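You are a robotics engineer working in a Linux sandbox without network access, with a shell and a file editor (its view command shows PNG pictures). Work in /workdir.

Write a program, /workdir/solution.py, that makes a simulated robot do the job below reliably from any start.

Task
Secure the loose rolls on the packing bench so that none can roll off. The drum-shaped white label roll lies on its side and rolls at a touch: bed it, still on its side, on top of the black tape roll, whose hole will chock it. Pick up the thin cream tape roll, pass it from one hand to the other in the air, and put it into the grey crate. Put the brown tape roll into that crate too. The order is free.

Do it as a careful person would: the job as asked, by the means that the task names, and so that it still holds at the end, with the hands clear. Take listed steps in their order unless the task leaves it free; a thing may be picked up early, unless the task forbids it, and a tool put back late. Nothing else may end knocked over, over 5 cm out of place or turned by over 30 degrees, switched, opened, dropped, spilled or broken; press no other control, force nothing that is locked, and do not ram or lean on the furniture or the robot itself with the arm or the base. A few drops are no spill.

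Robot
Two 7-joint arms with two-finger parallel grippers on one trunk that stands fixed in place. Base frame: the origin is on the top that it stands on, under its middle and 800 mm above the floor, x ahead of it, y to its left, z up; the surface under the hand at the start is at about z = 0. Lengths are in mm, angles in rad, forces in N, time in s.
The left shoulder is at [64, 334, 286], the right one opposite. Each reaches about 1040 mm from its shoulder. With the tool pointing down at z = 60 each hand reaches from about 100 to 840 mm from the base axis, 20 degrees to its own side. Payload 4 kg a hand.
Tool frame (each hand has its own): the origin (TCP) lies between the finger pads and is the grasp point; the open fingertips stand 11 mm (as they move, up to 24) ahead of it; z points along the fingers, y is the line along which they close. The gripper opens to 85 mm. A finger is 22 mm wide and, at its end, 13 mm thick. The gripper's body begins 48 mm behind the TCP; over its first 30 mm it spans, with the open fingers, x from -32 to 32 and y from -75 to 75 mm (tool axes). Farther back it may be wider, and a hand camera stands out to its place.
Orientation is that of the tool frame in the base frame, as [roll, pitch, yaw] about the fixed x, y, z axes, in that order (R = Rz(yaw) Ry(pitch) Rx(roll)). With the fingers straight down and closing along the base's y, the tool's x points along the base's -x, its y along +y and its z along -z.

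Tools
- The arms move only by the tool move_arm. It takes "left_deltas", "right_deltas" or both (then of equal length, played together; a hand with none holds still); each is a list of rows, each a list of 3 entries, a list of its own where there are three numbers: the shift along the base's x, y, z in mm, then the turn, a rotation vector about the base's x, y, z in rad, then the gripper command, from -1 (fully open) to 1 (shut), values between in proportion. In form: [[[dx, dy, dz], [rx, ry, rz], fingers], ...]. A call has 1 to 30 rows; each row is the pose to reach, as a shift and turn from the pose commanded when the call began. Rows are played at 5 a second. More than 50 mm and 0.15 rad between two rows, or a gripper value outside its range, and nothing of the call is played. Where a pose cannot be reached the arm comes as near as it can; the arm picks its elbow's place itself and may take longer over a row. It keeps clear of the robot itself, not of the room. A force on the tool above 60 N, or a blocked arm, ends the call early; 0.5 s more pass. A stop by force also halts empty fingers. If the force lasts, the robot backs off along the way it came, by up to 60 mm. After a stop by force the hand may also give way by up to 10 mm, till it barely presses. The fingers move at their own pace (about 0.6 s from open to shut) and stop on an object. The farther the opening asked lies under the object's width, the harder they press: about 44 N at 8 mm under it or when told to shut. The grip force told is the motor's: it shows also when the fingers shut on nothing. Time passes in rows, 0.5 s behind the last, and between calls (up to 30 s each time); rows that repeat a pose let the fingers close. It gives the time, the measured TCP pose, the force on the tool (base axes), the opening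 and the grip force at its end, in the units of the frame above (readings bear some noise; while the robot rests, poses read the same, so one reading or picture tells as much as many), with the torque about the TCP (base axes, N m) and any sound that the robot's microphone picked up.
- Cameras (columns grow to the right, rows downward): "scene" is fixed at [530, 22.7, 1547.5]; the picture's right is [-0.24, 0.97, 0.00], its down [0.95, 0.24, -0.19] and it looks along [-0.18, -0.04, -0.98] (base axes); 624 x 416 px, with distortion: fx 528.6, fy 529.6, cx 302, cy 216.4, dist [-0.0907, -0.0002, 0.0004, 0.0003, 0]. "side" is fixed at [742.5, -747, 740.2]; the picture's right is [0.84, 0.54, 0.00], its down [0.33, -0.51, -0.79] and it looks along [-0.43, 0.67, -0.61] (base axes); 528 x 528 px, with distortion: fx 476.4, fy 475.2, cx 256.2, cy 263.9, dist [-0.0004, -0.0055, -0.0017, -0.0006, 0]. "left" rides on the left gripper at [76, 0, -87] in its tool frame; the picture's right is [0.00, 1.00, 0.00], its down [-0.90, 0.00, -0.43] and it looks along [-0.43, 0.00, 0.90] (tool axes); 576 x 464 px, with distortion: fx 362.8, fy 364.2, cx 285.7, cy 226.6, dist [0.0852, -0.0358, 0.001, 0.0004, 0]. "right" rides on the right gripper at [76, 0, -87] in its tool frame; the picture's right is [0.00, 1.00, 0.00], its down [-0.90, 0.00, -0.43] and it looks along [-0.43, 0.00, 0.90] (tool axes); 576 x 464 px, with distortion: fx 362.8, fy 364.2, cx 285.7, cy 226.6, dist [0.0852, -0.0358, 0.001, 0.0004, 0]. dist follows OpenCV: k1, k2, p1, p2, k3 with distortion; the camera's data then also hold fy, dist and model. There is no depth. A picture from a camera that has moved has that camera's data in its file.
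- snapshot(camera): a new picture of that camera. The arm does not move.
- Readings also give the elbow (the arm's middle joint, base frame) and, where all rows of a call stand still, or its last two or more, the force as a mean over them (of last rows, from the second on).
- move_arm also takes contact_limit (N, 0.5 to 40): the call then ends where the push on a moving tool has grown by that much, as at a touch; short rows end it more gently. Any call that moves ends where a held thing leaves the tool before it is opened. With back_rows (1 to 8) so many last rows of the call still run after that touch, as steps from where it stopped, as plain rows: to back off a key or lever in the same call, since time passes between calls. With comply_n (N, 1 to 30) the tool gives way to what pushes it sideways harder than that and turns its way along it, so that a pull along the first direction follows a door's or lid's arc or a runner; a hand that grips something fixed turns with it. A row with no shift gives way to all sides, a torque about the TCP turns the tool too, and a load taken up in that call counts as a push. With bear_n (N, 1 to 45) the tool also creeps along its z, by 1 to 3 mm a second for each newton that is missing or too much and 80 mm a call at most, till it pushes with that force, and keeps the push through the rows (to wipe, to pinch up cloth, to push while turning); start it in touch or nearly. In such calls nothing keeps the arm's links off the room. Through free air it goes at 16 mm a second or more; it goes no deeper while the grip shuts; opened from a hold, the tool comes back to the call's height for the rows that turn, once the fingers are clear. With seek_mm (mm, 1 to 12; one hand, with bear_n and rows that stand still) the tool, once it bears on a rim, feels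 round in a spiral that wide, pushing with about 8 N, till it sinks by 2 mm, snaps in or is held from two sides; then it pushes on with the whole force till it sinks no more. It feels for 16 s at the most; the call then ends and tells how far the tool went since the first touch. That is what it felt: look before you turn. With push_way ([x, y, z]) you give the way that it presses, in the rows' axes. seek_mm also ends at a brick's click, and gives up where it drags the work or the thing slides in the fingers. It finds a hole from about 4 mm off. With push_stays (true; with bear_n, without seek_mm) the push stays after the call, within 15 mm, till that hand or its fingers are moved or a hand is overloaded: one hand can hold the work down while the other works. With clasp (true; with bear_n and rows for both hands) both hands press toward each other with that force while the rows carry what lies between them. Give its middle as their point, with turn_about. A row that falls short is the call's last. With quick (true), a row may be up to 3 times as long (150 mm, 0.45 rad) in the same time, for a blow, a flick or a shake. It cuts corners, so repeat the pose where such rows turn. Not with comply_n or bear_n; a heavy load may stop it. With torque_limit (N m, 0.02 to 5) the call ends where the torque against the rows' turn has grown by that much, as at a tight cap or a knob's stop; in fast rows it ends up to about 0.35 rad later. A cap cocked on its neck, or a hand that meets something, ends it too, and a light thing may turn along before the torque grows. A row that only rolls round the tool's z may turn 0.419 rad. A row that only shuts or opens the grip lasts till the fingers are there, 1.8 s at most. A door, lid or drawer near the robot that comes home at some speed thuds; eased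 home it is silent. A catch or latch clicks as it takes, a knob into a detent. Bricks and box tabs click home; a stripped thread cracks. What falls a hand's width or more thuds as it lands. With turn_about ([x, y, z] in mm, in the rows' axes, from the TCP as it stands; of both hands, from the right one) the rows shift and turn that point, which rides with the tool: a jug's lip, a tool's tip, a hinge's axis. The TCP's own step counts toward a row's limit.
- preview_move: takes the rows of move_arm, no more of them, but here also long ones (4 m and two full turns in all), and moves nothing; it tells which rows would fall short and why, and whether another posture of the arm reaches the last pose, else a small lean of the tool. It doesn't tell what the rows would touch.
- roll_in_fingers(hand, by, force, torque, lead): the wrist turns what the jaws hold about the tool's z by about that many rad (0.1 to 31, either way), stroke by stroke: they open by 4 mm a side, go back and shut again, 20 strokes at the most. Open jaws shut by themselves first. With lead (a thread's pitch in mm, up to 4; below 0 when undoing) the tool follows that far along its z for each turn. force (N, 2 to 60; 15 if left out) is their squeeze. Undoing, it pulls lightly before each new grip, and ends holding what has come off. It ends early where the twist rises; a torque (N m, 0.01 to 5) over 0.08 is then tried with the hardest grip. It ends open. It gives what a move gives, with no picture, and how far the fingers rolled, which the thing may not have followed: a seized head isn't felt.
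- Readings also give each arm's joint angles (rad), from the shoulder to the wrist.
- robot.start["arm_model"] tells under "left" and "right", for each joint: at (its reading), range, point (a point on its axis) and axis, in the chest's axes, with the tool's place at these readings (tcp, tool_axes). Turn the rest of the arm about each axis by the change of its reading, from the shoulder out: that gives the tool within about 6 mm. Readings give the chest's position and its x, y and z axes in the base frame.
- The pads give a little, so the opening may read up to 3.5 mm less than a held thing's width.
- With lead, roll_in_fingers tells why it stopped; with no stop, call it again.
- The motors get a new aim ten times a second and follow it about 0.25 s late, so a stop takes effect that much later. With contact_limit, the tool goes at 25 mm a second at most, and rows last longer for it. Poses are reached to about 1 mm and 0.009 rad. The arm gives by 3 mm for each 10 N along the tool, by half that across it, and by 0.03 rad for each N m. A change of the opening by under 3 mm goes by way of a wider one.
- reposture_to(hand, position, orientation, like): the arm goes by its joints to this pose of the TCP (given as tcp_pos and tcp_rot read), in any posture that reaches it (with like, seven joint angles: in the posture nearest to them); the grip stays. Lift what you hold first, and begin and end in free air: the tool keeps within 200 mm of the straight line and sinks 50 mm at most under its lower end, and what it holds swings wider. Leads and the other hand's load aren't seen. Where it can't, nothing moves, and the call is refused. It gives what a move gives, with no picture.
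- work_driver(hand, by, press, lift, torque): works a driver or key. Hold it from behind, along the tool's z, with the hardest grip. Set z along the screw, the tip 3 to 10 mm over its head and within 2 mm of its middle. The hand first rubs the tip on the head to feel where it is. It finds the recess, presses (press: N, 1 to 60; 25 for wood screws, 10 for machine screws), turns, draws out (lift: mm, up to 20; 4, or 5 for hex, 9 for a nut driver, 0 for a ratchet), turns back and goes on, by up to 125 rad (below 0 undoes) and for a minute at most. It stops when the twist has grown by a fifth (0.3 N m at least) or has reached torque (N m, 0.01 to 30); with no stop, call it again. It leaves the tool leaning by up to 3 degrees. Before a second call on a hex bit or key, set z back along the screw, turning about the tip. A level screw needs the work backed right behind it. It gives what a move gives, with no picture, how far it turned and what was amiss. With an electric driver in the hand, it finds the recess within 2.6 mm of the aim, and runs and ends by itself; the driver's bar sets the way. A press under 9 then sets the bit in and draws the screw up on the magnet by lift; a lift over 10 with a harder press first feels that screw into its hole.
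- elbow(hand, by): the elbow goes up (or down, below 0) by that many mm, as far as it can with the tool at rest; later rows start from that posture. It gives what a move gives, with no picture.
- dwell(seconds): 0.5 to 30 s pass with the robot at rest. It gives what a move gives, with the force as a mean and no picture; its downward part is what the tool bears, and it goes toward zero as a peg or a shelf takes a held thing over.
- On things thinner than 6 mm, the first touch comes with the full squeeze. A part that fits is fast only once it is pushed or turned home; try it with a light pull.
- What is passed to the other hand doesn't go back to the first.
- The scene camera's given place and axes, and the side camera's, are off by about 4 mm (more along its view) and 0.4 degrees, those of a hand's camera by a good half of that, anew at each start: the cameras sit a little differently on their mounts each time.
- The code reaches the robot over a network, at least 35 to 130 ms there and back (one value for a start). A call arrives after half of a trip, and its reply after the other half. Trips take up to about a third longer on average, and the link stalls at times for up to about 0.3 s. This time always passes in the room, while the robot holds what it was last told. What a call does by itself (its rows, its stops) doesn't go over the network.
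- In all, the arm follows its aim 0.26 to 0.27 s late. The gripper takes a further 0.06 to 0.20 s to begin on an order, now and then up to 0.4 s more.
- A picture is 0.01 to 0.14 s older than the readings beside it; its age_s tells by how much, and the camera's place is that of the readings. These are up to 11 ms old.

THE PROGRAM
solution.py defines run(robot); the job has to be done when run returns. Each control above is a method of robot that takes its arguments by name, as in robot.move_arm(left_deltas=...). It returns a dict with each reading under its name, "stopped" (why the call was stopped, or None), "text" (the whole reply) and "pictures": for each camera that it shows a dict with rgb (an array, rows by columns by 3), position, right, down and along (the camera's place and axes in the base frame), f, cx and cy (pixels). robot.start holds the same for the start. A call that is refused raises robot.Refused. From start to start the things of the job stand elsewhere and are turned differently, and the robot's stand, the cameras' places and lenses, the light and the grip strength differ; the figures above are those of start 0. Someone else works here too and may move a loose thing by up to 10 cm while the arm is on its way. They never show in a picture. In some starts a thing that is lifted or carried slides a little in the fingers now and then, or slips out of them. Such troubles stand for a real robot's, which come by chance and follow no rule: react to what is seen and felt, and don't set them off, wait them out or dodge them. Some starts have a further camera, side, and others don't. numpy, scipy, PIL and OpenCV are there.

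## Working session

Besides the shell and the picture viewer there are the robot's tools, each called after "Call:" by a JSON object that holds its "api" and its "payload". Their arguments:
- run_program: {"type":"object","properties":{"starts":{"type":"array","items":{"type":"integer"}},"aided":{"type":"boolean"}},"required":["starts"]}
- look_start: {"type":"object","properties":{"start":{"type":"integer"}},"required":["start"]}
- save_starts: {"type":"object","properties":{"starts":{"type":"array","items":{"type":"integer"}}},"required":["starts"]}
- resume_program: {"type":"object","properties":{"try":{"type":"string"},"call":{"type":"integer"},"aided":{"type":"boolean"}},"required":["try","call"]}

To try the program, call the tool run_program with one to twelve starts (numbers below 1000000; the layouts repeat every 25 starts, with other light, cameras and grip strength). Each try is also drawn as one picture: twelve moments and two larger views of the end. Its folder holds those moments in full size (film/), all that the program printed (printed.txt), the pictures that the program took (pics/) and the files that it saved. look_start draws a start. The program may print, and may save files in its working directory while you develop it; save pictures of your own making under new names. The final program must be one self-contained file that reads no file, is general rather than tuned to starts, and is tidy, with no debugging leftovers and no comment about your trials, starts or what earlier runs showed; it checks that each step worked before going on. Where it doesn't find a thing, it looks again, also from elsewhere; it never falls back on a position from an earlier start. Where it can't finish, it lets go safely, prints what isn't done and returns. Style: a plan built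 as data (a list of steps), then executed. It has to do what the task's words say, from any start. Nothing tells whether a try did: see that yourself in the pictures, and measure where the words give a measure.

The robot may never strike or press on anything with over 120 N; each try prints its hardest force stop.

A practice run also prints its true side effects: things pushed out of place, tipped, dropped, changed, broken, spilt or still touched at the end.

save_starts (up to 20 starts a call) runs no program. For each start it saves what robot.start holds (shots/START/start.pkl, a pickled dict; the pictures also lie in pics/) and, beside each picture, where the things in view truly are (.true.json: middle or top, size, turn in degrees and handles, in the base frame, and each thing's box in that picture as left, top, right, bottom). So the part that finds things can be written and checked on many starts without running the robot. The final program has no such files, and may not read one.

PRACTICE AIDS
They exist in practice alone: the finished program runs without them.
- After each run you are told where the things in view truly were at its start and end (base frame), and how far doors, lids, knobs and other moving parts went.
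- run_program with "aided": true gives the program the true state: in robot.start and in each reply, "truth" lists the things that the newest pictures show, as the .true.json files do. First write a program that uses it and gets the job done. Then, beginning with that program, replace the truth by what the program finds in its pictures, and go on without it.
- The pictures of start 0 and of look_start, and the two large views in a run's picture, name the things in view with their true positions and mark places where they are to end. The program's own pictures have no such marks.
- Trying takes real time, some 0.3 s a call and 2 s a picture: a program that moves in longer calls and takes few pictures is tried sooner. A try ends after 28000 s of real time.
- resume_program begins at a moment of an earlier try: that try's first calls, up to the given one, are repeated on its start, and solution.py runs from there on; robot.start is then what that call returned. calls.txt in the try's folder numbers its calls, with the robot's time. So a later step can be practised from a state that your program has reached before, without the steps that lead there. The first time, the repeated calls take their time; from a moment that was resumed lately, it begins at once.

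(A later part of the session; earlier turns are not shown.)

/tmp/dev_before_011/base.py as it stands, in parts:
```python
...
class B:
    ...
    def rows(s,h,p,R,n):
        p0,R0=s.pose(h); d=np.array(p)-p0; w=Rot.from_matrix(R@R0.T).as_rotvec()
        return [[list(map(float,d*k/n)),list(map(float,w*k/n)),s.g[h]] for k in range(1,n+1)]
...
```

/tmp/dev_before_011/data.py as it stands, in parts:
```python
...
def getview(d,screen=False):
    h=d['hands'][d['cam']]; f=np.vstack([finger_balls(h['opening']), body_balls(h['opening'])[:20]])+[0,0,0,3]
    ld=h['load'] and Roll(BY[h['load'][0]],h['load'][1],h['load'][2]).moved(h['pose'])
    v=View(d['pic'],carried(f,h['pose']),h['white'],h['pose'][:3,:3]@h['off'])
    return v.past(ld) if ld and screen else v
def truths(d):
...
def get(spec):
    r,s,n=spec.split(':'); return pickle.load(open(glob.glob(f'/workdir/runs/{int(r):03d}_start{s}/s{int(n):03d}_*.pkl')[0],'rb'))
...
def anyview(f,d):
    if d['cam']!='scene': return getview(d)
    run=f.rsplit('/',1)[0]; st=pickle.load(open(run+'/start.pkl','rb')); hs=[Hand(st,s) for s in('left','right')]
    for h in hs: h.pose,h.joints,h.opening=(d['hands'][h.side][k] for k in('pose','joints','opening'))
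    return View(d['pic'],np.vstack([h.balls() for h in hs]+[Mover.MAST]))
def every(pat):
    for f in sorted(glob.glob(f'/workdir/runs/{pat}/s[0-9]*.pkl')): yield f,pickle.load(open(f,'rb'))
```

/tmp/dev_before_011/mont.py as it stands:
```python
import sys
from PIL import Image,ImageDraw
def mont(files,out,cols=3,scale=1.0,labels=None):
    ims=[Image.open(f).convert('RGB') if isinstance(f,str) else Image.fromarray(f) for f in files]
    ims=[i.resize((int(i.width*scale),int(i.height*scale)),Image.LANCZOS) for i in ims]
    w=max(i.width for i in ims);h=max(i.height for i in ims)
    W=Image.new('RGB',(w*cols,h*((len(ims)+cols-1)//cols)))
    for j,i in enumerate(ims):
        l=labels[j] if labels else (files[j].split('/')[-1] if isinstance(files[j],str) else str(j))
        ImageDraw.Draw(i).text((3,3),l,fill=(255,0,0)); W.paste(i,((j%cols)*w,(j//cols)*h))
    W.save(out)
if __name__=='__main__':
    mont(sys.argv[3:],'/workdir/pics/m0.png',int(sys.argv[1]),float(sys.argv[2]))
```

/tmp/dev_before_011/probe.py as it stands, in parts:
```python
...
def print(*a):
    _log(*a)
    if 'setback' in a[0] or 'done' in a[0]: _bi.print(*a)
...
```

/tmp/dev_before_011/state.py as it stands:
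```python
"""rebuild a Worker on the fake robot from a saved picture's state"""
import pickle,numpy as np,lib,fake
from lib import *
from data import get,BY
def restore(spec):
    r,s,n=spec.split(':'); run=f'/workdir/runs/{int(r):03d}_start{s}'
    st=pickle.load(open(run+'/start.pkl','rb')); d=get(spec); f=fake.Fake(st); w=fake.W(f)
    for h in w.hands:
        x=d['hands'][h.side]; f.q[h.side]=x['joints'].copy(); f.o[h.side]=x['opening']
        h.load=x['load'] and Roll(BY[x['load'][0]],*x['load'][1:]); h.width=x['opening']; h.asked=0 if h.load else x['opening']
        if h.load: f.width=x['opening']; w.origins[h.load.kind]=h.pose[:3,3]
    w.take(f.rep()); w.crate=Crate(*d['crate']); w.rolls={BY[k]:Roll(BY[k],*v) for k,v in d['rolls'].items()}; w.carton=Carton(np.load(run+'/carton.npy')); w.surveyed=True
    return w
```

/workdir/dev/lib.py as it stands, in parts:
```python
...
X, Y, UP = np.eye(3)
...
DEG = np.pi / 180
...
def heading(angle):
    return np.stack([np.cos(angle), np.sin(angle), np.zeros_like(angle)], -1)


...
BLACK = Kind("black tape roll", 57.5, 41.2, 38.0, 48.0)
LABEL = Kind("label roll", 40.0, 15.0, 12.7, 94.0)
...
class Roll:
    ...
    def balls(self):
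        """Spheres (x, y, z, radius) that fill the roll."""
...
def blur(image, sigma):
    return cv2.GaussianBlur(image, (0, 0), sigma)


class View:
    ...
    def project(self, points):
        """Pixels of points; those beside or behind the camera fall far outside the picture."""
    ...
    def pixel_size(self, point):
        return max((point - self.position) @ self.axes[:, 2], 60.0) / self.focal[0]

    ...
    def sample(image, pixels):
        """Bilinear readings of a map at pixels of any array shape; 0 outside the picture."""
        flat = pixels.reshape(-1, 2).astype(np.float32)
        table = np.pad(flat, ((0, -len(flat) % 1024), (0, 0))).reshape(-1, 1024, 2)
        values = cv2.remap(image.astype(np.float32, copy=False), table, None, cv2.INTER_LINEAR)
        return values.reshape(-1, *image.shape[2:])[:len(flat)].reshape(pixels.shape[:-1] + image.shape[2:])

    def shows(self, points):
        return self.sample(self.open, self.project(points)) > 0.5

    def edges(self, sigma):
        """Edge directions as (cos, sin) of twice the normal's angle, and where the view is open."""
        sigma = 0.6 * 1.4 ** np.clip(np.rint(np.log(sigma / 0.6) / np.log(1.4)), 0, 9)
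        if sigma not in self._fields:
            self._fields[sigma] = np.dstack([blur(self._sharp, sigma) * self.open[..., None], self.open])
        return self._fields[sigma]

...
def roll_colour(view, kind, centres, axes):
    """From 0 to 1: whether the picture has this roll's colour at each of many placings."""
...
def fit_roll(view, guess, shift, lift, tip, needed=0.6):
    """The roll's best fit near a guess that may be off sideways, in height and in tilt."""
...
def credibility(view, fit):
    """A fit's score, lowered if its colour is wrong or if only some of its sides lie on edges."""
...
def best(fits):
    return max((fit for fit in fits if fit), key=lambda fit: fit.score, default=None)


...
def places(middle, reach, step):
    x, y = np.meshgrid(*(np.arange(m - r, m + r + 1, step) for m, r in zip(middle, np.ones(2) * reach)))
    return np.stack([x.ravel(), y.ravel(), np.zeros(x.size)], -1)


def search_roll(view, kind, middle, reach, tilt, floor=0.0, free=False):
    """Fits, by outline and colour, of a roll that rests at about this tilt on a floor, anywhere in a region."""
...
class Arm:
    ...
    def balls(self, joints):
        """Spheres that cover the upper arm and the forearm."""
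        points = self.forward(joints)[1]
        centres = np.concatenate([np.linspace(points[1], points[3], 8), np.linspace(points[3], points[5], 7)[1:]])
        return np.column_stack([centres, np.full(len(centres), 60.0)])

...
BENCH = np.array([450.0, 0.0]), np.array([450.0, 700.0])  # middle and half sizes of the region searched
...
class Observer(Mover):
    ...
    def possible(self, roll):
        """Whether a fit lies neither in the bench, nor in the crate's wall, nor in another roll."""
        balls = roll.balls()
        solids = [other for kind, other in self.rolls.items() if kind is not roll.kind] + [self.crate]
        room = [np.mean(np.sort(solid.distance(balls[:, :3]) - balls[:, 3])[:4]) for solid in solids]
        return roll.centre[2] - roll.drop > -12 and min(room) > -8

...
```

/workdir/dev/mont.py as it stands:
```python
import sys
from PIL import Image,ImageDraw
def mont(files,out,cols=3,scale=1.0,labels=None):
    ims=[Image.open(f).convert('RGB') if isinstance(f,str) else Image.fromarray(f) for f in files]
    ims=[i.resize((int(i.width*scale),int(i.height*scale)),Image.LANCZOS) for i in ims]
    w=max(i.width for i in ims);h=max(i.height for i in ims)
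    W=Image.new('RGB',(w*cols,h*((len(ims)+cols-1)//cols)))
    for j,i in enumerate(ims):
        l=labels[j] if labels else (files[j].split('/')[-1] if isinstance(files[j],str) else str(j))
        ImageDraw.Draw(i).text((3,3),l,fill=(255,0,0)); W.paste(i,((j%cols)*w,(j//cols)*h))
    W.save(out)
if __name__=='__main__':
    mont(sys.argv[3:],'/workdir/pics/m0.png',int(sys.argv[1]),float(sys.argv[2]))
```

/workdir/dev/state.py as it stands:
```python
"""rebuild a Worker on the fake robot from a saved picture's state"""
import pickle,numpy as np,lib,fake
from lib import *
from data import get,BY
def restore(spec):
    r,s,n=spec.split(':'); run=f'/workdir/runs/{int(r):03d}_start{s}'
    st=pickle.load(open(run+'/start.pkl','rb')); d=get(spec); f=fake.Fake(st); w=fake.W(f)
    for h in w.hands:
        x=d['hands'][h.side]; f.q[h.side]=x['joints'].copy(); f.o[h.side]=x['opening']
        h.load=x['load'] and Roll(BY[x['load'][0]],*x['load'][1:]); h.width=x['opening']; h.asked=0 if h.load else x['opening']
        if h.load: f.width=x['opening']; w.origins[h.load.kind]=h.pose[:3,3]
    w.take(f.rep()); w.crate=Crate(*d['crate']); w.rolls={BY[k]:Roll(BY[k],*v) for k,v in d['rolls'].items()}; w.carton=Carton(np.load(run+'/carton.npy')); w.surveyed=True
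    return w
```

Call:
{"api": "run_program", "payload": {"starts": [5,20,6,4,12,14,1,2,7,9,10,11], "aided": true}}

```text
start 5: the program ran to its end; ended at 2556 s after 396 calls; force stops 0; side effects: label roll tipped; picture: runs/011_start5/film.png
truly, at the start (base frame, mm): label roll middle [184.0, -114.0, 40.0], turned -147.0 degrees; duct tape middle [444.0, -98.0, 24.0], turned 117.0 degrees; masking tape middle [323.0, -334.0, 13.0], turned 58.0 degrees; weighing tote middle [400.0, 160.0, 90.0], turned 180.0 degrees; parcel tape roll middle [559.0, -305.0, 24.0], turned 145.0 degrees; right box flap middle [230.0, -528.0, 319.0], turned to 112.0 degrees (shut 0.0, open 110.0)
truly, at the end (base frame, mm): label roll middle [387.0, -133.0, 85.0], turned -154.0 degrees; duct tape middle [406.0, -124.0, 24.0], turned 131.0 degrees; masking tape middle [479.0, 160.0, 17.0], turned -106.0 degrees; weighing tote middle [400.0, 160.0, 90.0], turned 180.0 degrees; parcel tape roll middle [318.0, 161.0, 28.0], turned 170.0 degrees; right box flap middle [230.0, -528.0, 319.0], turned to 112.0 degrees (shut 0.0, open 110.0)
truly, parts that move: right box flap turns from 0 (shut) to 110 (open) degrees: 112 at the start, 112 to 112 on the way, 112 at the end; front box flap turns from 0 (shut) to 110 (open) degrees: 108 at the start, 108 to 108 on the way, 108 at the end; back box flap turns from 0 (shut) to 110 (open) degrees: 108 at the start, 108 to 108 on the way, 108 at the end
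scenario label late 13.71
  setback: the brown tape roll has moved
  setback: the label roll slipped out of the right hand
  setback: the label roll is not where it was seen
  setback: the label roll is not where it was seen
  setback: the label roll is not where it was seen
  setback: the label roll has moved
  setback: the label roll has moved
  setback: the label roll is not where it was seen
  setback: the label roll was not found
  setback: the label roll has moved
not done: pick up the label roll; bed the label roll on the black tape roll

start 20: the program ran to its end; ended at 315 s after 156 calls; force stops 0; side effects: none; picture: runs/011_start20/film.png
truly, at the start (base frame, mm): label roll middle [198.0, -79.0, 40.0], turned 80.0 degrees; duct tape middle [430.0, -144.0, 24.0], turned 74.0 degrees; masking tape middle [317.0, -357.0, 13.0], turned -43.0 degrees; weighing tote middle [400.0, 160.0, 90.0], turned -180.0 degrees; parcel tape roll middle [520.0, -371.0, 24.0], turned -50.0 degrees; right box flap middle [230.0, -528.0, 319.0], turned to 112.0 degrees (shut 0.0, open 110.0); front box flap middle [424.0, -710.0, 316.0], turned to 108.0 degrees (shut 0.0, open 110.0)
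truly, at the end (base frame, mm): label roll middle [438.0, -134.0, 86.0], turned 75.0 degrees; duct tape middle [436.0, -145.0, 24.0], turned 74.0 degrees; masking tape middle [479.0, 162.0, 17.0], turned -4.0 degrees; weighing tote middle [400.0, 160.0, 90.0], turned -180.0 degrees; parcel tape roll middle [321.0, 190.0, 28.0], turned 34.0 degrees; right box flap middle [230.0, -528.0, 319.0], turned to 112.0 degrees (shut 0.0, open 110.0); front box flap middle [424.0, -710.0, 316.0], turned to 108.0 degrees (shut 0.0, open 110.0)
truly, parts that move: right box flap turns from 0 (shut) to 110 (open) degrees: 112 at the start, 112 to 112 on the way, 112 at the end; front box flap turns from 0 (shut) to 110 (open) degrees: 108 at the start, 108 to 108 on the way, 108 at the end
scenario label late 14.56
  setback: the right arm was stopped on its way
  setback: the right arm fell short
  setback: the label roll slipped out of the right hand
all done

start 6: the program ran to its end; ended at 468 s after 236 calls; force stops 0; side effects: none; picture: runs/011_start6/film.png
truly, at the start (base frame, mm): label roll middle [189.0, -130.0, 40.0], turned -100.0 degrees; duct tape middle [462.0, -167.0, 24.0], turned 148.0 degrees; masking tape middle [377.0, -340.0, 13.0], turned 18.0 degrees; weighing tote middle [373.0, 113.0, 90.0], turned -178.0 degrees; parcel tape roll middle [536.0, -363.0, 24.0], turned 136.0 degrees; right box flap middle [230.0, -528.0, 319.0], turned to 112.0 degrees (shut 0.0, open 110.0)
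truly, at the end (base frame, mm): label roll middle [466.0, -156.0, 85.0], turned -106.0 degrees; duct tape middle [462.0, -168.0, 24.0], turned 147.0 degrees; masking tape middle [292.0, 110.0, 17.0], turned -97.0 degrees; weighing tote middle [373.0, 113.0, 90.0], turned -177.0 degrees; parcel tape roll middle [457.0, 117.0, 28.0], turned 115.0 degrees; right box flap middle [230.0, -528.0, 319.0], turned to 112.0 degrees (shut 0.0, open 110.0); front box flap middle [423.0, -710.0, 316.0], turned to 108.0 degrees (shut 0.0, open 110.0)
truly, parts that move: right box flap turns from 0 (shut) to 110 (open) degrees: 112 at the start, 112 to 112 on the way, 112 at the end; front box flap turns from 0 (shut) to 110 (open) degrees: 108 at the start, 108 to 108 on the way, 108 at the end
scenario brown mid 13.47
  setback: the cream tape roll slipped out of the right hand
  setback: the brown tape roll slipped out of the right hand
  setback: the label roll slipped out of the right hand
  setback: the label roll lies askew on the black roll
all done

start 4: the program ran to its end; ended at 301 s after 152 calls; force stops 0; side effects: none; picture: runs/011_start4/film.png
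truly, at the start (base frame, mm): label roll middle [263.0, -134.0, 40.0], turned -43.0 degrees; duct tape middle [451.0, -101.0, 24.0], turned -178.0 degrees; masking tape middle [387.0, -293.0, 13.0], turned -45.0 degrees; weighing tote middle [400.0, 160.0, 90.0], turned 180.0 degrees; parcel tape roll middle [668.0, -281.0, 24.0], turned -83.0 degrees; right box flap middle [230.0, -528.0, 319.0], turned to 112.0 degrees (shut 0.0, open 110.0)
truly, at the end (base frame, mm): label roll middle [443.0, -93.0, 86.0], turned -45.0 degrees; duct tape middle [451.0, -101.0, 24.0], turned -178.0 degrees; masking tape middle [318.0, 162.0, 17.0], turned 99.0 degrees; weighing tote middle [400.0, 160.0, 90.0], turned -180.0 degrees; parcel tape roll middle [478.0, 159.0, 28.0], turned -68.0 degrees; right box flap middle [230.0, -528.0, 319.0], turned to 112.0 degrees (shut 0.0, open 110.0); front box flap middle [423.0, -710.0, 316.0], turned to 108.0 degrees (shut 0.0, open 110.0)
truly, parts that move: right box flap turns from 0 (shut) to 110 (open) degrees: 112 at the start, 112 to 112 on the way, 112 at the end; front box flap turns from 0 (shut) to 110 (open) degrees: 108 at the start, 108 to 108 on the way, 108 at the end
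scenario brown late 14.1
  setback: the brown tape roll slipped out of the right hand
all done

start 12: the program ran to its end; ended at 364 s after 167 calls; force stops 0; side effects: none; picture: runs/011_start12/film.png
truly, at the start (base frame, mm): label roll middle [306.0, -75.0, 40.0], turned -158.0 degrees; duct tape middle [533.0, -165.0, 24.0], turned -170.0 degrees; masking tape middle [342.0, -262.0, 13.0], turned 111.0 degrees; weighing tote middle [400.0, 160.0, 90.0], turned -180.0 degrees; parcel tape roll middle [569.0, -356.0, 24.0], turned -160.0 degrees; right box flap middle [230.0, -528.0, 319.0], turned to 112.0 degrees (shut 0.0, open 110.0)
truly, at the end (base frame, mm): label roll middle [523.0, -167.0, 86.0], turned -165.0 degrees; duct tape middle [534.0, -165.0, 24.0], turned -170.0 degrees; masking tape middle [321.0, 159.0, 17.0], turned 77.0 degrees; weighing tote middle [400.0, 160.0, 90.0], turned -180.0 degrees; parcel tape roll middle [481.0, 161.0, 28.0], turned -157.0 degrees; right box flap middle [230.0, -528.0, 319.0], turned to 112.0 degrees (shut 0.0, open 110.0); front box flap middle [424.0, -710.0, 316.0], turned to 108.0 degrees (shut 0.0, open 110.0)
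truly, parts that move: right box flap turns from 0 (shut) to 110 (open) degrees: 112 at the start, 112 to 112 on the way, 112 at the end; front box flap turns from 0 (shut) to 110 (open) degrees: 108 at the start, 108 to 108 on the way, 108 at the end
scenario cream mid 15.0
  setback: the cream tape roll slipped out of the right hand
  setback: no clear way to the cream tape roll
all done

start 14: the program ran to its end; ended at 287 s after 161 calls; force stops 0; side effects: none; picture: runs/011_start14/film.png
truly, at the start (base frame, mm): label roll middle [258.0, -145.0, 40.0], turned -50.0 degrees; duct tape middle [515.0, -101.0, 24.0], turned 84.0 degrees; masking tape middle [347.0, -397.0, 13.0], turned -76.0 degrees; weighing tote middle [365.0, 136.0, 90.0], turned -3.0 degrees; parcel tape roll middle [640.0, -330.0, 24.0], turned -166.0 degrees; right box flap middle [230.0, -528.0, 319.0], turned to 112.0 degrees (shut 0.0, open 110.0)
truly, at the end (base frame, mm): label roll middle [516.0, -91.0, 86.0], turned -90.0 degrees; duct tape middle [515.0, -102.0, 24.0], turned 84.0 degrees; masking tape middle [287.0, 140.0, 17.0], turned 154.0 degrees; weighing tote middle [365.0, 136.0, 90.0], turned -3.0 degrees; parcel tape roll middle [448.0, 161.0, 28.0], turned -144.0 degrees; right box flap middle [230.0, -528.0, 319.0], turned to 112.0 degrees (shut 0.0, open 110.0); front box flap middle [423.0, -710.0, 316.0], turned to 108.0 degrees (shut 0.0, open 110.0)
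truly, parts that move: right box flap turns from 0 (shut) to 110 (open) degrees: 112 at the start, 112 to 112 on the way, 112 at the end; front box flap turns from 0 (shut) to 110 (open) degrees: 108 at the start, 108 to 108 on the way, 108 at the end
scenario cream mid 13.91
  setback: the cream tape roll slipped out of the right hand
  setback: the label roll has moved
all done

start 1: the program ran to its end; ended at 553 s after 183 calls; force stops 0; side effects: none; picture: runs/011_start1/film.png
truly, at the start (base frame, mm): label roll middle [302.0, -241.0, 40.0], turned -10.0 degrees; duct tape middle [514.0, -98.0, 24.0], turned 111.0 degrees; masking tape middle [460.0, -287.0, 13.0], turned -35.0 degrees; weighing tote middle [450.0, 160.0, 90.0], turned 180.0 degrees; parcel tape roll middle [695.0, -302.0, 24.0], turned 153.0 degrees; right box flap middle [280.0, -528.0, 319.0], turned to 112.0 degrees (shut 0.0, open 110.0); front box flap middle [473.0, -710.0, 316.0], turned to 108.0 degrees (shut 0.0, open 110.0)
truly, at the end (base frame, mm): label roll middle [514.0, -84.0, 85.0], turned -90.0 degrees; duct tape middle [515.0, -96.0, 24.0], turned 110.0 degrees; masking tape middle [532.0, 161.0, 17.0], turned -22.0 degrees; weighing tote middle [450.0, 160.0, 90.0], turned 180.0 degrees; parcel tape roll middle [373.0, 191.0, 28.0], turned -132.0 degrees; right box flap middle [280.0, -528.0, 319.0], turned to 112.0 degrees (shut 0.0, open 110.0); front box flap middle [473.0, -710.0, 316.0], turned to 108.0 degrees (shut 0.0, open 110.0)
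truly, parts that move: right box flap turns from 0 (shut) to 110 (open) degrees: 112 at the start, 112 to 112 on the way, 112 at the end; front box flap turns from 0 (shut) to 110 (open) degrees: 108 at the start, 108 to 108 on the way, 108 at the end
scenario label late 8.78
  setback: the label roll slipped out of the right hand
  setback: the label roll is not where it was seen
  setback: the label roll has moved
all done

start 2: the program ran to its end; ended at 310 s after 156 calls; force stops 0; side effects: none; picture: runs/011_start2/film.png
truly, at the start (base frame, mm): label roll middle [329.0, -194.0, 40.0], turned 148.0 degrees; duct tape middle [502.0, -109.0, 24.0], turned -117.0 degrees; masking tape middle [471.0, -349.0, 13.0], turned -97.0 degrees; weighing tote middle [400.0, 160.0, 90.0], turned 180.0 degrees; parcel tape roll middle [661.0, -352.0, 24.0], turned -108.0 degrees; right box flap middle [230.0, -528.0, 319.0], turned to 112.0 degrees (shut 0.0, open 110.0)
truly, at the end (base frame, mm): label roll middle [487.0, -101.0, 86.0], turned 150.0 degrees; duct tape middle [497.0, -106.0, 24.0], turned -114.0 degrees; masking tape middle [320.0, 161.0, 17.0], turned 132.0 degrees; weighing tote middle [400.0, 160.0, 90.0], turned -180.0 degrees; parcel tape roll middle [480.0, 191.0, 28.0], turned -150.0 degrees; right box flap middle [230.0, -528.0, 319.0], turned to 112.0 degrees (shut 0.0, open 110.0); front box flap middle [423.0, -710.0, 316.0], turned to 108.0 degrees (shut 0.0, open 110.0)
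truly, parts that move: right box flap turns from 0 (shut) to 110 (open) degrees: 112 at the start, 112 to 112 on the way, 112 at the end; front box flap turns from 0 (shut) to 110 (open) degrees: 108 at the start, 108 to 108 on the way, 108 at the end
scenario brown mid 13.88
  setback: the brown tape roll slipped out of the right hand
all done

start 7: the program ran to its end; ended at 258 s after 139 calls; force stops 0; side effects: none; picture: runs/011_start7/film.png
truly, at the start (base frame, mm): label roll middle [239.0, -206.0, 40.0], turned 175.0 degrees; duct tape middle [473.0, -82.0, 24.0], turned 75.0 degrees; masking tape middle [339.0, -364.0, 13.0], turned -116.0 degrees; weighing tote middle [400.0, 160.0, 90.0], turned 180.0 degrees; parcel tape roll middle [583.0, -302.0, 24.0], turned -90.0 degrees; right box flap middle [230.0, -528.0, 319.0], turned to 112.0 degrees (shut 0.0, open 110.0)
truly, at the end (base frame, mm): label roll middle [467.0, -72.0, 86.0], turned 120.0 degrees; duct tape middle [473.0, -82.0, 24.0], turned 75.0 degrees; masking tape middle [478.0, 160.0, 17.0], turned 64.0 degrees; weighing tote middle [400.0, 160.0, 90.0], turned 180.0 degrees; parcel tape roll middle [318.0, 162.0, 28.0], turned -52.0 degrees; right box flap middle [230.0, -528.0, 319.0], turned to 112.0 degrees (shut 0.0, open 110.0); front box flap middle [423.0, -710.0, 316.0], turned to 108.0 degrees (shut 0.0, open 110.0)
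truly, parts that move: right box flap turns from 0 (shut) to 110 (open) degrees: 112 at the start, 112 to 112 on the way, 112 at the end; front box flap turns from 0 (shut) to 110 (open) degrees: 108 at the start, 108 to 108 on the way, 108 at the end
scenario cream late 13.64
  setback: the right arm was stopped on its way
  setback: the brown tape roll has moved
  setback: the label roll has moved
all done

start 9: the program ran to its end; ended at 342 s after 189 calls; force stops 0; side effects: none; picture: runs/011_start9/film.png
truly, at the start (base frame, mm): label roll middle [321.0, -129.0, 40.0], turned -171.0 degrees; duct tape middle [550.0, -150.0, 24.0], turned 90.0 degrees; masking tape middle [473.0, -280.0, 13.0], turned -177.0 degrees; weighing tote middle [589.0, 125.0, 90.0], turned -10.0 degrees; parcel tape roll middle [756.0, -223.0, 24.0], turned -9.0 degrees; right box flap middle [280.0, -528.0, 319.0], turned to 112.0 degrees (shut 0.0, open 110.0)
truly, at the end (base frame, mm): label roll middle [549.0, -155.0, 86.0], turned -151.0 degrees; duct tape middle [560.0, -149.0, 24.0], turned 89.0 degrees; masking tape middle [510.0, 143.0, 17.0], turned -143.0 degrees; weighing tote middle [589.0, 126.0, 90.0], turned -11.0 degrees; parcel tape roll middle [668.0, 114.0, 28.0], turned 27.0 degrees; right box flap middle [280.0, -528.0, 319.0], turned to 112.0 degrees (shut 0.0, open 110.0); front box flap middle [474.0, -710.0, 316.0], turned to 108.0 degrees (shut 0.0, open 110.0)
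truly, parts that move: right box flap turns from 0 (shut) to 110 (open) degrees: 112 at the start, 112 to 112 on the way, 112 at the end; front box flap turns from 0 (shut) to 110 (open) degrees: 108 at the start, 108 to 108 on the way, 108 at the end
scenario label mid 12.95
  setback: the label roll slipped out of the right hand
  setback: the label roll lies askew on the black roll
  setback: the label roll has moved
all done

start 10: the program ran to its end; ended at 301 s after 174 calls; force stops 0; side effects: none; picture: runs/011_start10/film.png
truly, at the start (base frame, mm): label roll middle [211.0, -179.0, 40.0], turned 105.0 degrees; duct tape middle [484.0, -129.0, 24.0], turned 97.0 degrees; masking tape middle [343.0, -260.0, 13.0], turned 9.0 degrees; weighing tote middle [435.0, 115.0, 90.0], turned -5.0 degrees; parcel tape roll middle [643.0, -229.0, 24.0], turned 166.0 degrees; right box flap middle [230.0, -528.0, 319.0], turned to 112.0 degrees (shut 0.0, open 110.0); front box flap middle [424.0, -710.0, 316.0], turned to 108.0 degrees (shut 0.0, open 110.0); cardboard offcut middle [480.0, -487.0, 2.0], turned 130.0 degrees
truly, at the end (base frame, mm): label roll middle [479.0, -120.0, 86.0], turned 120.0 degrees; duct tape middle [484.0, -129.0, 24.0], turned 97.0 degrees; masking tape middle [517.0, 109.0, 17.0], turned -64.0 degrees; weighing tote middle [435.0, 115.0, 90.0], turned -5.0 degrees; parcel tape roll middle [358.0, 121.0, 28.0], turned 171.0 degrees; right box flap middle [230.0, -528.0, 319.0], turned to 112.0 degrees (shut 0.0, open 110.0); front box flap middle [424.0, -710.0, 316.0], turned to 108.0 degrees (shut 0.0, open 110.0)
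truly, parts that move: right box flap turns from 0 (shut) to 110 (open) degrees: 112 at the start, 112 to 112 on the way, 112 at the end; front box flap turns from 0 (shut) to 110 (open) degrees: 108 at the start, 108 to 108 on the way, 108 at the end
scenario brown late 8.47
  setback: the brown tape roll slipped out of the right hand
  setback: the brown tape roll slipped out of the right hand
all done

start 11: the program ran to its end; ended at 255 s after 138 calls; force stops 0; side effects: none; picture: runs/011_start11/film.png
truly, at the start (base frame, mm): label roll middle [242.0, -235.0, 40.0], turned -42.0 degrees; duct tape middle [489.0, -126.0, 24.0], turned -180.0 degrees; masking tape middle [410.0, -301.0, 13.0], turned 25.0 degrees; weighing tote middle [493.0, 143.0, 90.0], turned 0.0 degrees; parcel tape roll middle [559.0, -361.0, 24.0], turned -95.0 degrees; right box flap middle [230.0, -528.0, 319.0], turned to 112.0 degrees (shut 0.0, open 110.0)
truly, at the end (base frame, mm): label roll middle [482.0, -118.0, 87.0], turned -45.0 degrees; duct tape middle [489.0, -126.0, 24.0], turned -180.0 degrees; masking tape middle [413.0, 143.0, 17.0], turned 33.0 degrees; weighing tote middle [493.0, 143.0, 90.0], turned 0.0 degrees; parcel tape roll middle [574.0, 142.0, 28.0], turned -93.0 degrees; right box flap middle [230.0, -528.0, 319.0], turned to 112.0 degrees (shut 0.0, open 110.0); front box flap middle [424.0, -710.0, 316.0], turned to 108.0 degrees (shut 0.0, open 110.0)
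truly, parts that move: right box flap turns from 0 (shut) to 110 (open) degrees: 112 at the start, 112 to 112 on the way, 112 at the end; front box flap turns from 0 (shut) to 110 (open) degrees: 108 at the start, 108 to 108 on the way, 108 at the end
scenario cream taken 13.79
  setback: the left arm was stopped on its way
all done
```

```bash
cd /workdir/runs; cat 011_start5/log.txt | cut -c1-170 | awk '/INJECT/{f=1} f' | grep -v "^      m\|chose the rest\|chose a look" | head -120
```

```text
      INJECT label late
      T 217.6 #105 duct tape [444.0, -98.0, 24.0] -> [405.0, -122.0, 24.0] yaw 133.0 tilt 0
  setback: the label roll slipped out of the right hand
pick up the label roll
    spot #112 0.9s ('None', 'black tape roll')
    spot #112 80.2s ('None', 'label roll')
    spot #115 130.2s label s0.31 c[ 411.6 -146.1  189. ] tilt82.9 yaw112 ERR[ 24.6 -13.1 104. ] T(26,37)
    spot #119 0.9s ('None', 'black tape roll')
    spot #119 67.4s ('None', 'label roll')
    spot #123 1.0s ('None', 'black tape roll')
    spot #123 83.8s ('None', 'label roll')
    spot #126 1.2s ('None', 'black tape roll')
    spot #126 50.9s ('None', 'label roll')
    spot #130 1.1s ('None', 'black tape roll')
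    spot #130 73.6s ('None', 'label roll')
    spot #136 81.0s ('None', 'label roll')
    spot #139 57.4s ('None', 'label roll')
    spot #142 78.9s label s0.30 c[ 376.5 -155.1   70.9] tilt45.4 yaw26 ERR[-10.5 -22.1 -14.1] T(26,37)
    chose the label roll: right cost 35 1.0s slant 25 x[ 0.8  0.4 -0.4]
    spot #147 20.6s ('None', 'label roll')
  setback: the label roll is not where it was seen
pick up the label roll
    spot #152 1.0s ('None', 'black tape roll')
    spot #152 55.4s ('None', 'label roll')
    spot #155 117.6s label s0.30 c[ 411.6 -146.3  190.8] tilt82.9 yaw112 ERR[ 24.6 -13.3 105.8] T(26,37)
    spot #159 1.5s ('None', 'black tape roll')
    spot #159 98.9s ('None', 'label roll')
    spot #163 1.4s ('None', 'black tape roll')
    spot #163 96.7s ('None', 'label roll')
    spot #166 1.2s ('None', 'black tape roll')
    spot #166 100.1s ('None', 'label roll')
    spot #170 0.8s ('None', 'black tape roll')
    spot #170 87.6s ('None', 'label roll')
    spot #174 95.2s ('None', 'label roll')
    spot #178 56.9s ('None', 'label roll')
    spot #182 107.3s ('None', 'label roll')
    spot #188 81.0s label s0.31 c[ 326.1 -115.6   82.5] tilt61.9 yaw133 ERR[-60.9  17.4  -2.5] T(26,37)
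    chose the label roll: right cost 22 1.0s slant 30 x[ 0.6 -0.6  0.5]
    spot #191 1.3s ('None', 'black tape roll')
    spot #191 32.4s ('None', 'label roll')
  setback: the label roll is not where it was seen
pick up the label roll
    spot #196 1.5s ('None', 'black tape roll')
    spot #196 66.7s ('None', 'label roll')
    spot #198 151.5s label s0.30 c[ 411.6 -146.2  188.6] tilt82.8 yaw111 ERR[ 24.6 -13.2 103.6] T(26,37)
    spot #201 1.3s ('None', 'black tape roll')
    spot #201 86.1s ('None', 'label roll')
    spot #204 1.7s ('None', 'black tape roll')
    spot #204 101.9s ('None', 'label roll')
    spot #208 1.3s ('None', 'black tape roll')
    spot #208 69.0s ('None', 'label roll')
    spot #212 1.4s ('None', 'black tape roll')
    spot #212 89.0s ('None', 'label roll')
    spot #218 109.8s ('None', 'label roll')
    spot #222 60.1s ('None', 'label roll')
    spot #226 100.7s label s0.31 c[ 375.  -158.1   67.4] tilt44.9 yaw26 ERR[-12.  -25.1 -17.6] T(26,37)
    chose the label roll: right cost 33 0.5s slant 35 x[ 0.7  0.4 -0.6]
    spot #231 29.5s ('None', 'label roll')
  setback: the label roll is not where it was seen
pick up the label roll
    spot #236 1.5s ('None', 'black tape roll')
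    spot #236 78.0s ('None', 'label roll')
    spot #239 142.2s label s0.30 c[ 411.7 -146.1  191.5] tilt83.0 yaw112 ERR[ 24.7 -13.1 106.5] T(26,37)
    spot #243 1.1s ('None', 'black tape roll')
    spot #243 73.1s ('None', 'label roll')
    spot #247 1.2s ('None', 'black tape roll')
    spot #247 86.4s ('None', 'label roll')
    spot #251 1.3s ('None', 'black tape roll')
    spot #251 56.9s ('None', 'label roll')
    spot #255 0.8s ('None', 'black tape roll')
    spot #255 83.3s ('None', 'label roll')
    spot #261 80.9s ('None', 'label roll')
    spot #265 64.7s ('None', 'label roll')
    spot #269 78.8s label s0.33 c[ 375.2 -149.2   70.6] tilt48.6 yaw22 ERR[-11.8 -16.2 -14.4] T(26,37)
    chose the label roll: right cost 31 1.4s slant 31 x[ 0.8  0.3 -0.5]
    spot #274 1.8s ('None', 'label roll')
    locate #274 2.0s label s0.36 c[ 370.2 -131.1   68.3] tilt54.7 yaw26 ERR[-16.8   1.9 -16.7] T(26,37)
  setback: the label roll has moved
pick up the label roll
    chose the label roll: right cost 20 0.1s slant 25 x[ 0.8  0.4 -0.4]
    spot #277 1.9s ('None', 'label roll')
    locate #277 2.1s label s0.32 c[ 377.1 -134.3   78.6] tilt50.9 yaw27 ERR[-9.9 -1.3 -6.4] T(26,37)
  setback: the label roll has moved
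pick up the label roll
    chose the label roll: right cost 20 0.1s slant 39 x[ 0.7  0.4 -0.6]
    spot #280 27.8s ('None', 'label roll')
  setback: the label roll is not where it was seen
pick up the label roll
    spot #285 1.2s ('None', 'black tape roll')
    spot #285 71.0s ('None', 'label roll')
    spot #288 126.6s label s0.31 c[ 411.6 -146.2  189.8] tilt82.9 yaw112 ERR[ 24.6 -13.2 104.8] T(26,37)
    spot #292 0.9s ('None', 'black tape roll')
    spot #292 71.5s ('None', 'label roll')
    spot #296 1.3s ('None', 'black tape roll')
    spot #296 96.4s ('None', 'label roll')
    spot #300 1.4s ('None', 'black tape roll')
    spot #300 71.0s ('None', 'label roll')
    spot #303 1.4s ('None', 'black tape roll')
    spot #303 85.3s ('None', 'label roll')
    spot #309 103.0s ('None', 'label roll')
    spot #313 45.4s ('None', 'label roll')
    spot #317 89.5s ('None', 'label roll')
    spot #323 87.7s ('None', 'label roll')
    spot #326 1.6s ('None', 'black tape roll')
    spot #326 67.8s ('None', 'label roll')
    spot #330 78.9s ('None', 'label roll')
    spot #335 72.0s ('None', 'label roll')
    spot #338 57.2s ('None', 'label roll')
    spot #342 77.1s ('None', 'label roll')
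  setback: the label roll was not found
pick up the label roll
    spot #349 1.1s ('None', 'black tape roll')
    spot #349 78.9s ('None', 'label roll')
    spot #352 190.7s label s0.30 c[ 411.5 -146.3  189.6] tilt82.8 yaw111 ERR[ 24.5 -13.3 104.6] T(26,37)
    spot #356 1.7s ('None', 'black tape roll')
    spot #356 93.2s ('None', 'label roll')
    spot #360 1.7s ('None', 'black tape roll')
    spot #360 111.6s ('None', 'label roll')
    spot #364 1.6s ('None', 'black tape roll')
    spot #364 78.5s ('None', 'label roll')
```

```bash
cd /workdir/runs && grep -B8 -A12 "stopped on its way" 011_start20/log.txt | cut -c1-230; echo; grep -B6 -A6 "stopped on its way" 011_start7/log.txt 011_start11/log.txt -h| cut -c1-230; grep -B6 -A8 "no clear way" 011_start12/log.txt | cut -c1-200
```

```text
      m #99 t205.0 move r [197 -76  58] o79.4 F[ 0.4  0.6 -3.4] q[ 0.8  0.5 -0.2  2.3 -0.1  0.5 -2.6]  
      m #100 t206.4 move r [199 -74 117] o79.4 F[ 0.3  0.  -2.7] q[ 0.8  0.3 -0.2  2.2 -0.1  0.7 -2.6]  
    in_air #101 0.2s label s0.46 c[198.7 -76.5 118. ] tilt89.7 yaw79 ERR[-0.3  0.5 -1. ] T(80,3)
    load right label [ 2.2 -0.2 -1. ] [-57.3  -0.1  -0.7]
bed the label roll on the black tape roll
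      INJECT label late
      T 214.0 #103 duct tape [430.0, -144.0, 24.0] -> [437.0, -145.0, 24.0] yaw 74.0 tilt 0
      m #103 t214.0 move r [ 435 -130  136] o53.4 F[-0.2 -0.7 15. ] q[ 0.5  0.5 -0.   1.9  0.   0.8 -2.4] the held thing left the tool (forced) 
  setback: the right arm was stopped on its way
bed the label roll on the black tape roll
      m #106 t218.6 move r [ 436 -130  136] o53.4 F[ 0.4 -5.2 32.9] q[ 0.5  0.5 -0.   1.8  0.   0.8 -2.4]  
  setback: the right arm fell short
bed the label roll on the black tape roll
      m #107 t222.0 move r [ 434 -128  170] o0.0 F[ 0.8 -0.2  4.5] q[ 0.5  0.4 -0.   1.8  0.   0.9 -2.4] stopped in row 4 (right hand): the held thing left the tool; the commanded  
      m #109 t225.0 move r [ 432 -129  167] o63.9 F[-1.   0.1 -0.3] q[ 0.5  0.4 -0.   1.8  0.   0.9 -2.4]  
  setback: the label roll slipped out of the right hand
pick up the label roll
      m #112 t231.1 move r [ 240 -296  429] o63.9 F[-0.2  0.8  0.3] q[ 0.3 -0.6  0.1  1.9 -0.   1.5 -2.3]  
      m #113 t233.1 move r [ 239 -297  429] o85.2 F[0.  0.6 0.1] q[ 0.3 -0.6  0.1  1.9 -0.   1.5 -2.3]  
    chose a lookout: right cost 12 0.2s slant 20 x[-0.5 -0.8 -0.3]
    spot #115 0.9s ('None', 'black tape roll')

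    in_air #31 0.3s cream s0.50 c[ 336.8 -363.5   92.2] tilt0.1 yaw0 ERR[-0.2  0.5  0.2] T(63,0)
    load right cream [ 0.1 46.2 14.2] [  0.    0.  -57.3]
pass the cream tape roll to the other hand
      m #33 t91.0 move r [ 383 -363  290] o19.2 F[-0.9 -0.5 -1.2] q[-0.1  0.1  0.   1.8  0.   1.2 -1.5]  
      INJECT cream late
      m #34 t96.6 move r [422 104 369] o18.0 F[ 0.7 -0.3 -1.1] q[ 0.1  0.6 -0.3  2.  -1.8  1.2  0.6] the held thing left the tool (forced) 
  setback: the right arm was stopped on its way
pass the cream tape roll to the other hand
      m #36 t99.0 move r [420 107 370] o18.0 F[ 0.4 -0.2 -1.8] q[ 0.1  0.6 -0.3  2.  -1.8  1.2  0.6]  
    chose the hand-over: right cost -5 0.1s slant 90 x[ 0.9 -0.  -0.5]
    in_air #37 0.3s cream s0.49 c[396.7 120.3 330.1] tilt87.3 yaw83 ERR[-0.3 -0.7  0.1] T(170,87)
    load right cream [-0.1 46.6 13.2] [ -7.7   1.2 -56.8]
      m #39 t106.1 move l [370 246 314] o85.5 F[0.3 0.2 0.3] q[-0.6  0.8 -0.1  2.  -0.9  1.8 -0.1]  
--
put the cream tape roll into the crate
      m #46 t116.4 repo r [ 410 -400  485] o43.4 F[-0.7 -0.2  0.2] q[-0.2  0.1  0.   1.1 -0.   1.9 -1.4]  
      m #47 t117.6 move r [ 410 -400  485] o85.2 F[ 0.5  0.6 -1. ] q[-0.2  0.1  0.   1.1 -0.   1.9 -1.4]  
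    chose the rest pose: right cost 0 0.3s slant 0 x[ 0. -1.  0.]
      INJECT cream taken
      m #49 t123.3 move l [484 136 281] o19.8 F[-0.1  0.6  0.5] q[ 0.1  0.3  0.   1.7 -0.6  1.1 -1.4] the held thing left the tool (forced) 
  setback: the left arm was stopped on its way
put the cream tape roll into the crate
      m #51 t126.4 move l [410 399 486] o19.8 F[ 0.2  0.3 -1.1] q[-0.   0.1  0.2  1.1 -0.   1.9 -1.3]  
    chose the rest pose: left cost 0 0.1s slant 0 x[0. 1. 0.]
      m #53 t129.4 move r [384 -78 432] o85.2 F[ 0.   0.4 -0.1] q[ 0.2 -0.  -0.4  1.5 -0.1  1.3 -2.2]  
    chose a lookout: right cost 11 0.1s slant 20 x[ 0.  -1.  -0.3]
      m #57 t134.3 move r [ 409 -398  485] o85.2 F[ 0.5 -0.8  0.5] q[-0.2  0.1  0.   1.1 -0.   1.9 -1.4]  
    chose the rest pose: left cost 0 0.1s slant 0 x[0. 1. 0.]
    spot #47 144.5s cream s0.37 c[423.4 -45.   39.6] tilt23.4 yaw131 ERR[ 3.4 18.  26.6] T(25,180)
      m #48 t174.5 repo r [ 424 -144  487] o85.2 F[ 0.4  0.4 -1. ] q[ 0.5  0.3 -0.   1.   0.   1.9 -2. ]  
    chose a lookout: right cost 0 0.1s slant 0 x[-0. -1.  0.]
      m #52 t179.7 move r [ 410 -398  485] o85.2 F[ 0.4  0.5 -0.4] q[-0.   0.1  0.2  1.1 -0.   1.9 -1.3]  
    chose the rest pose: right cost 0 0.1s slant 0 x[ 0. -1.  0.]
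  setback: no clear way to the cream tape roll
pick up the cream tape roll
      m #55 t185.1 move r [ 420 -158  488] o85.2 F[ 0.   1.2 -0.7] q[ 0.4  0.2 -0.   1.   0.   1.9 -2. ]  
    chose a lookout: right cost 0 0.7s slant 0 x[-0. -1.  0.]
    spot #57 2.9s cream s0.49 c[420.4 -62.2  12.5] tilt0.0 yaw0 ERR[ 0.4  0.8 -0.5] T(25,180)
      m #59 t194.8 move r [ 398 -103  131] o85.2 F[ 0.3  0.3 -0.2] q[ 0.4  0.5 -0.2  1.9  0.1  0.8 -1.2]  
      m #60 t196.0 move r [ 398 -104  131] o45.2 F[-0.4 -0.3  1.1] q[ 0.4  0.5 -0.2  1.9  0.1  0.8 -1.2]  
    chose the cream tape roll: right cost 4 0.1s slant 0 x[ 0.9 -0.5  0. ]
    locate #61 0.2s cream s0.56 c[419.3 -62.   12.5] tilt0.0 yaw0 ERR[-0.7  1.  -0.5] T(25,180)
```

```bash
cd /workdir/dev && cat show.py && python3 show.py 3 1 11:5:112 11:5:119 11:5:123 11:5:142 11:5:147 11:5:274
```

```text
import sys,pickle,glob
from mont import mont
def find(spec):
    r,s,n=spec.split(':'); return glob.glob(f'/workdir/runs/{int(r):03d}_start{s}/s{int(n):03d}_*.pkl')[0]
if __name__=='__main__':
    a=sys.argv[3:]; mont([pickle.load(open(find(x),'rb'))['pic']['rgb'] for x in a],'/workdir/pics/m0.png',int(sys.argv[1]),float(sys.argv[2]),a)
```

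View /workdir/pics/m0.png

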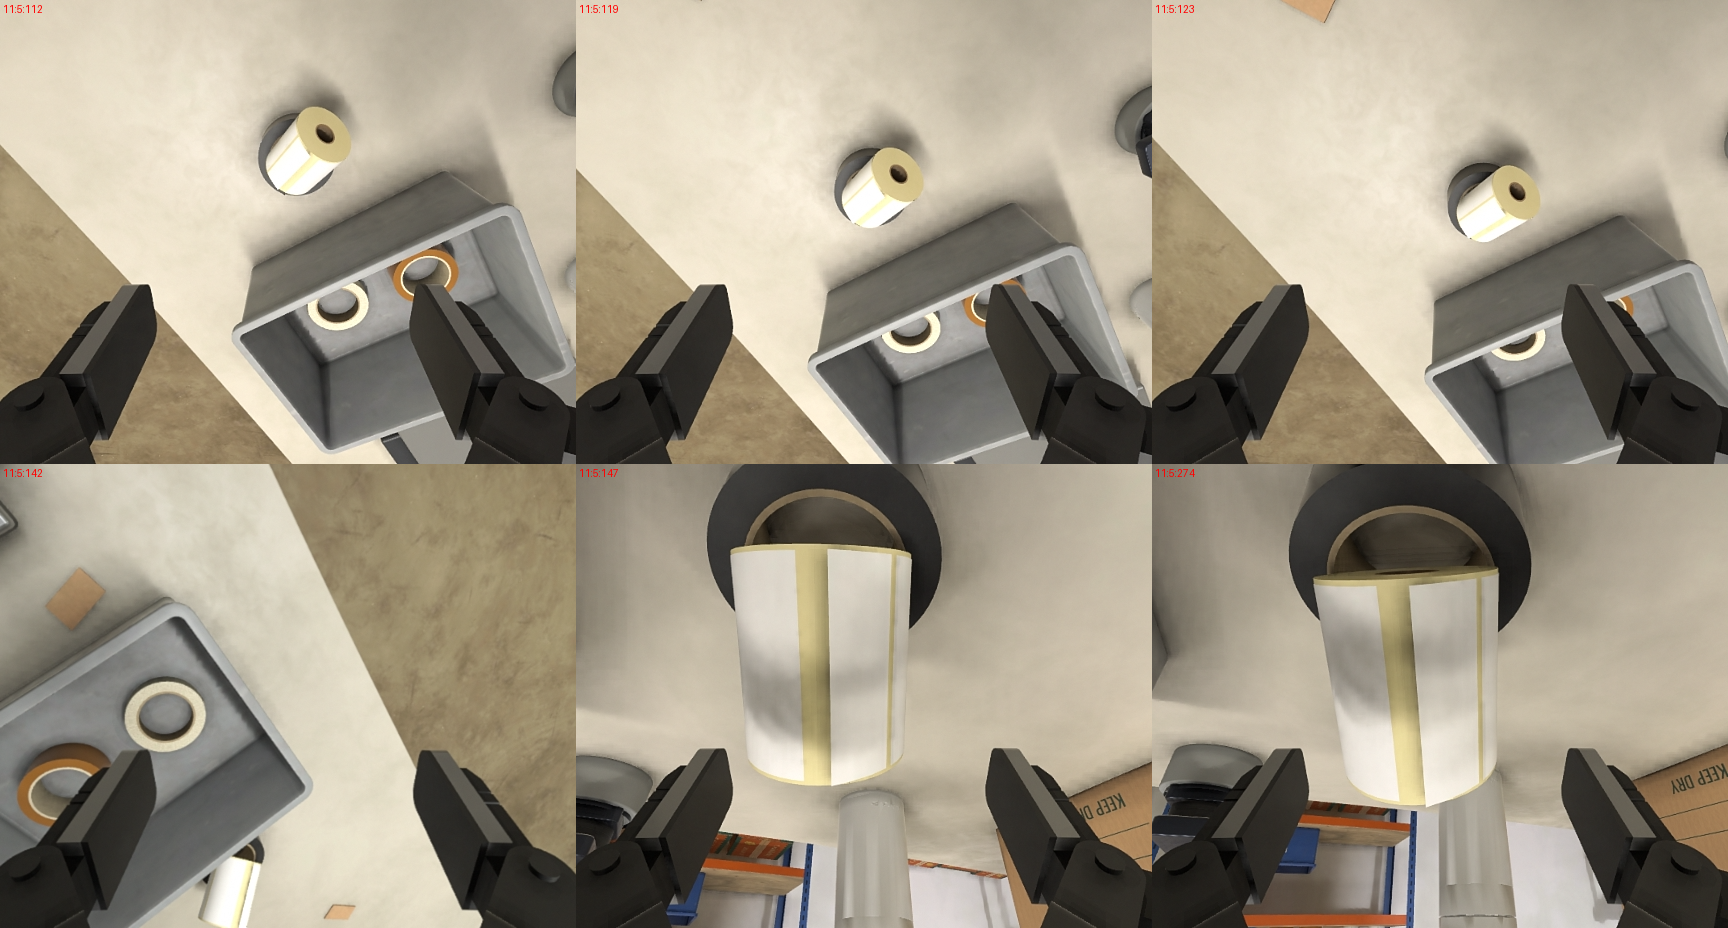

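```bash
cd /workdir/dev && cat > t21.py <<'EOF'
from state import *
from data import *
import time
for spec in ('11:5:112','11:5:119','11:5:123','11:5:147','11:5:274'):
    d=get(spec); v=getview(d); w=restore(spec)
    fs=[fit_roll(v,Roll(LABEL,np.array([387,-133,85.]),np.cos(t*DEG)*UP-np.sin(t*DEG)*heading(26*DEG)),3,4,5*DEG) for t in (50,55,60,65,70)]
    f=best(fs); print(spec,f.centre,f.tilt/DEG,f.score,credibility(v,f),roll_colour(v,LABEL,f.centre[None],f.axis[None]),w.possible(f),w.rolls[BLACK].centre)
    if spec=='11:5:112':
        for tilt,fl in ((70,25),(45,25),(90,48)):
            t=time.process_time(); r=search_roll(v,LABEL,*BENCH,tilt*DEG,fl,True); print(tilt,fl,time.process_time()-t,[(x.centre.round(),round(x.tilt/DEG),round(x.score,2)) for x in r if x.score>.15])
EOF
python3 -W ignore t21.py
```

```text
11:5:112 [ 387. -133.   85.] 50.0 1 0.3619389323670981 [1.] False [444.14 -98.61  24.  ]
70 25 8.964901992 [(array([ 385., -133.,   79.]), 70, 0.25)]
45 25 6.538466791000001 [(array([ 385., -133.,   87.]), 45, 0.17)]
90 48 4.908037085 []
11:5:119 [ 387. -133.   85.] 50.0 1 0.3354082541152573 [1.] False [444.14 -98.61  24.  ]
11:5:123 [ 387. -133.   85.] 50.0 1 0.3529987874428631 [1.] False [444.14 -98.61  24.  ]
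11:5:147 [ 387. -133.   85.] 50.0 1 0.06654343571182703 [1.] False [444.14 -98.61  24.  ]
11:5:274 [ 387. -133.   85.] 50.0 1 0.11090572873732611 [1.] False [444.14 -98.61  24.  ]
```

```bash
cd /workdir/dev && sed -i 's/^import pickle,numpy as np,lib,fake/import pickle,numpy as np,lib\n_f=lib.fit_roll\nimport fake\nlib.fit_roll=_f/' state.py && python3 -W ignore t21.py
```

```text
11:5:112 [ 386.67 -133.98   81.39] 53.98519512372111 0.5408807039559302 0.5408807039559302 [1.] False [444.14 -98.61  24.  ]
70 25 11.304094215000001 [(array([ 387., -134.,   81.]), 54, 0.54), (array([492., 142.,  60.]), 67, 0.18)]
45 25 8.72219657 [(array([ 387., -134.,   81.]), 54, 0.54), (array([ 323., -152.,   74.]), 45, 0.23), (array([ 387., -134.,   81.]), 54, 0.54)]
90 48 7.718866544000001 [(array([ 391., -134.,   94.]), 82, 0.19), (array([ 391., -134.,   94.]), 82, 0.19)]
11:5:119 [ 386.96 -133.85   81.24] 54.22681186740905 0.5200526778643935 0.5200526778643935 [1.] False [444.14 -98.61  24.  ]
11:5:123 [ 386.4  -133.96   82.71] 54.17769400561032 0.5119443887763931 0.5119443887763931 [1.] False [444.14 -98.61  24.  ]
11:5:147 [ 385.99 -132.52   85.2 ] 54.24017788930979 0.4772996129707632 0.4772996129707632 [1.] False [444.14 -98.61  24.  ]
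11:5:274 [ 386.2  -132.32   85.4 ] 54.27389485363776 0.42824931701497065 0.42824931701497065 [1.] False [444.14 -98.61  24.  ]
```

```bash
cd /workdir/dev && cat > t22.py <<'EOF'
from data import *
import sys
rng=np.random.default_rng(0); rows=[]
def busy(v,pts):
    px=v.pixel_size(np.median(pts,axis=0)); f=v.edges(1.2); m=np.hypot(f[...,0],f[...,1]); m=(m>0.12)*1.0
    s=35/px
    return blur(m.astype(np.float32),s)/np.maximum(blur(f[...,2],s),0.3)*s
n=0
for f,d in every('01[01]_*'):
    if d['cam']!='scene' and (d['hands'][d['cam']]['white'] is None or d['hands'][d['cam']]['pose'][2,3]<400): continue
    n+=1
    if n%4: continue
    v=anyview(f,d); sp=places(*BENCH,14.)+40*UP; sp=sp[v.sample(np.ones_like(v.open),v.project(sp))>.5]
    if not len(sp): continue
    B=busy(v,sp); b=v.sample(B,v.project(sp))
    tr=[]
    for k,(r,where) in truths(d).items():
        if where in('bench','bed') and v.shows(r.balls()[:,:3]).mean()>.85: tr.append((k.name[:5],float(v.sample(B,v.project(r.centre[None]))[0])))
    rows.append((d['cam']=='scene',b,tr))
for sc in (0,1):
    R=[r for r in rows if r[0]==sc]; print('scene' if sc else 'hand',len(R))
    for k in('cream','brown','black','label'):
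        x=[t for r in R for q,t in r[2] if q==k]; print(k,len(x),np.percentile(x,[0,5,50]) if x else '')
    for th in (.5,1,1.5,2,2.5): print(th,np.percentile([(r[1]>th).mean() for r in R],[10,50,90]))
EOF
time python3 -W ignore t22.py
```

```text
hand 71
cream 10 [7.53 7.58 8.02]
brown 10 [7.86 7.87 8.59]
black 50 [0.15 4.13 7.09]
label 37 [4.15 4.55 6.75]
0.5 [0.75 0.82 0.9 ]
1 [0.66 0.74 0.81]
1.5 [0.58 0.66 0.75]
2 [0.51 0.6  0.68]
2.5 [0.44 0.54 0.6 ]
scene 12
cream 5 [5.93 6.01 6.5 ]
brown 7 [6.13 6.26 7.41]
black 12 [6.06 6.1  6.91]
label 12 [5.17 5.18 6.29]
0.5 [0.8  0.86 0.9 ]
1 [0.68 0.77 0.8 ]
1.5 [0.58 0.66 0.72]
2 [0.47 0.54 0.63]
2.5 [0.39 0.43 0.53]
real	0m18.223s
user	0m14.322s
sys	0m1.040s
```

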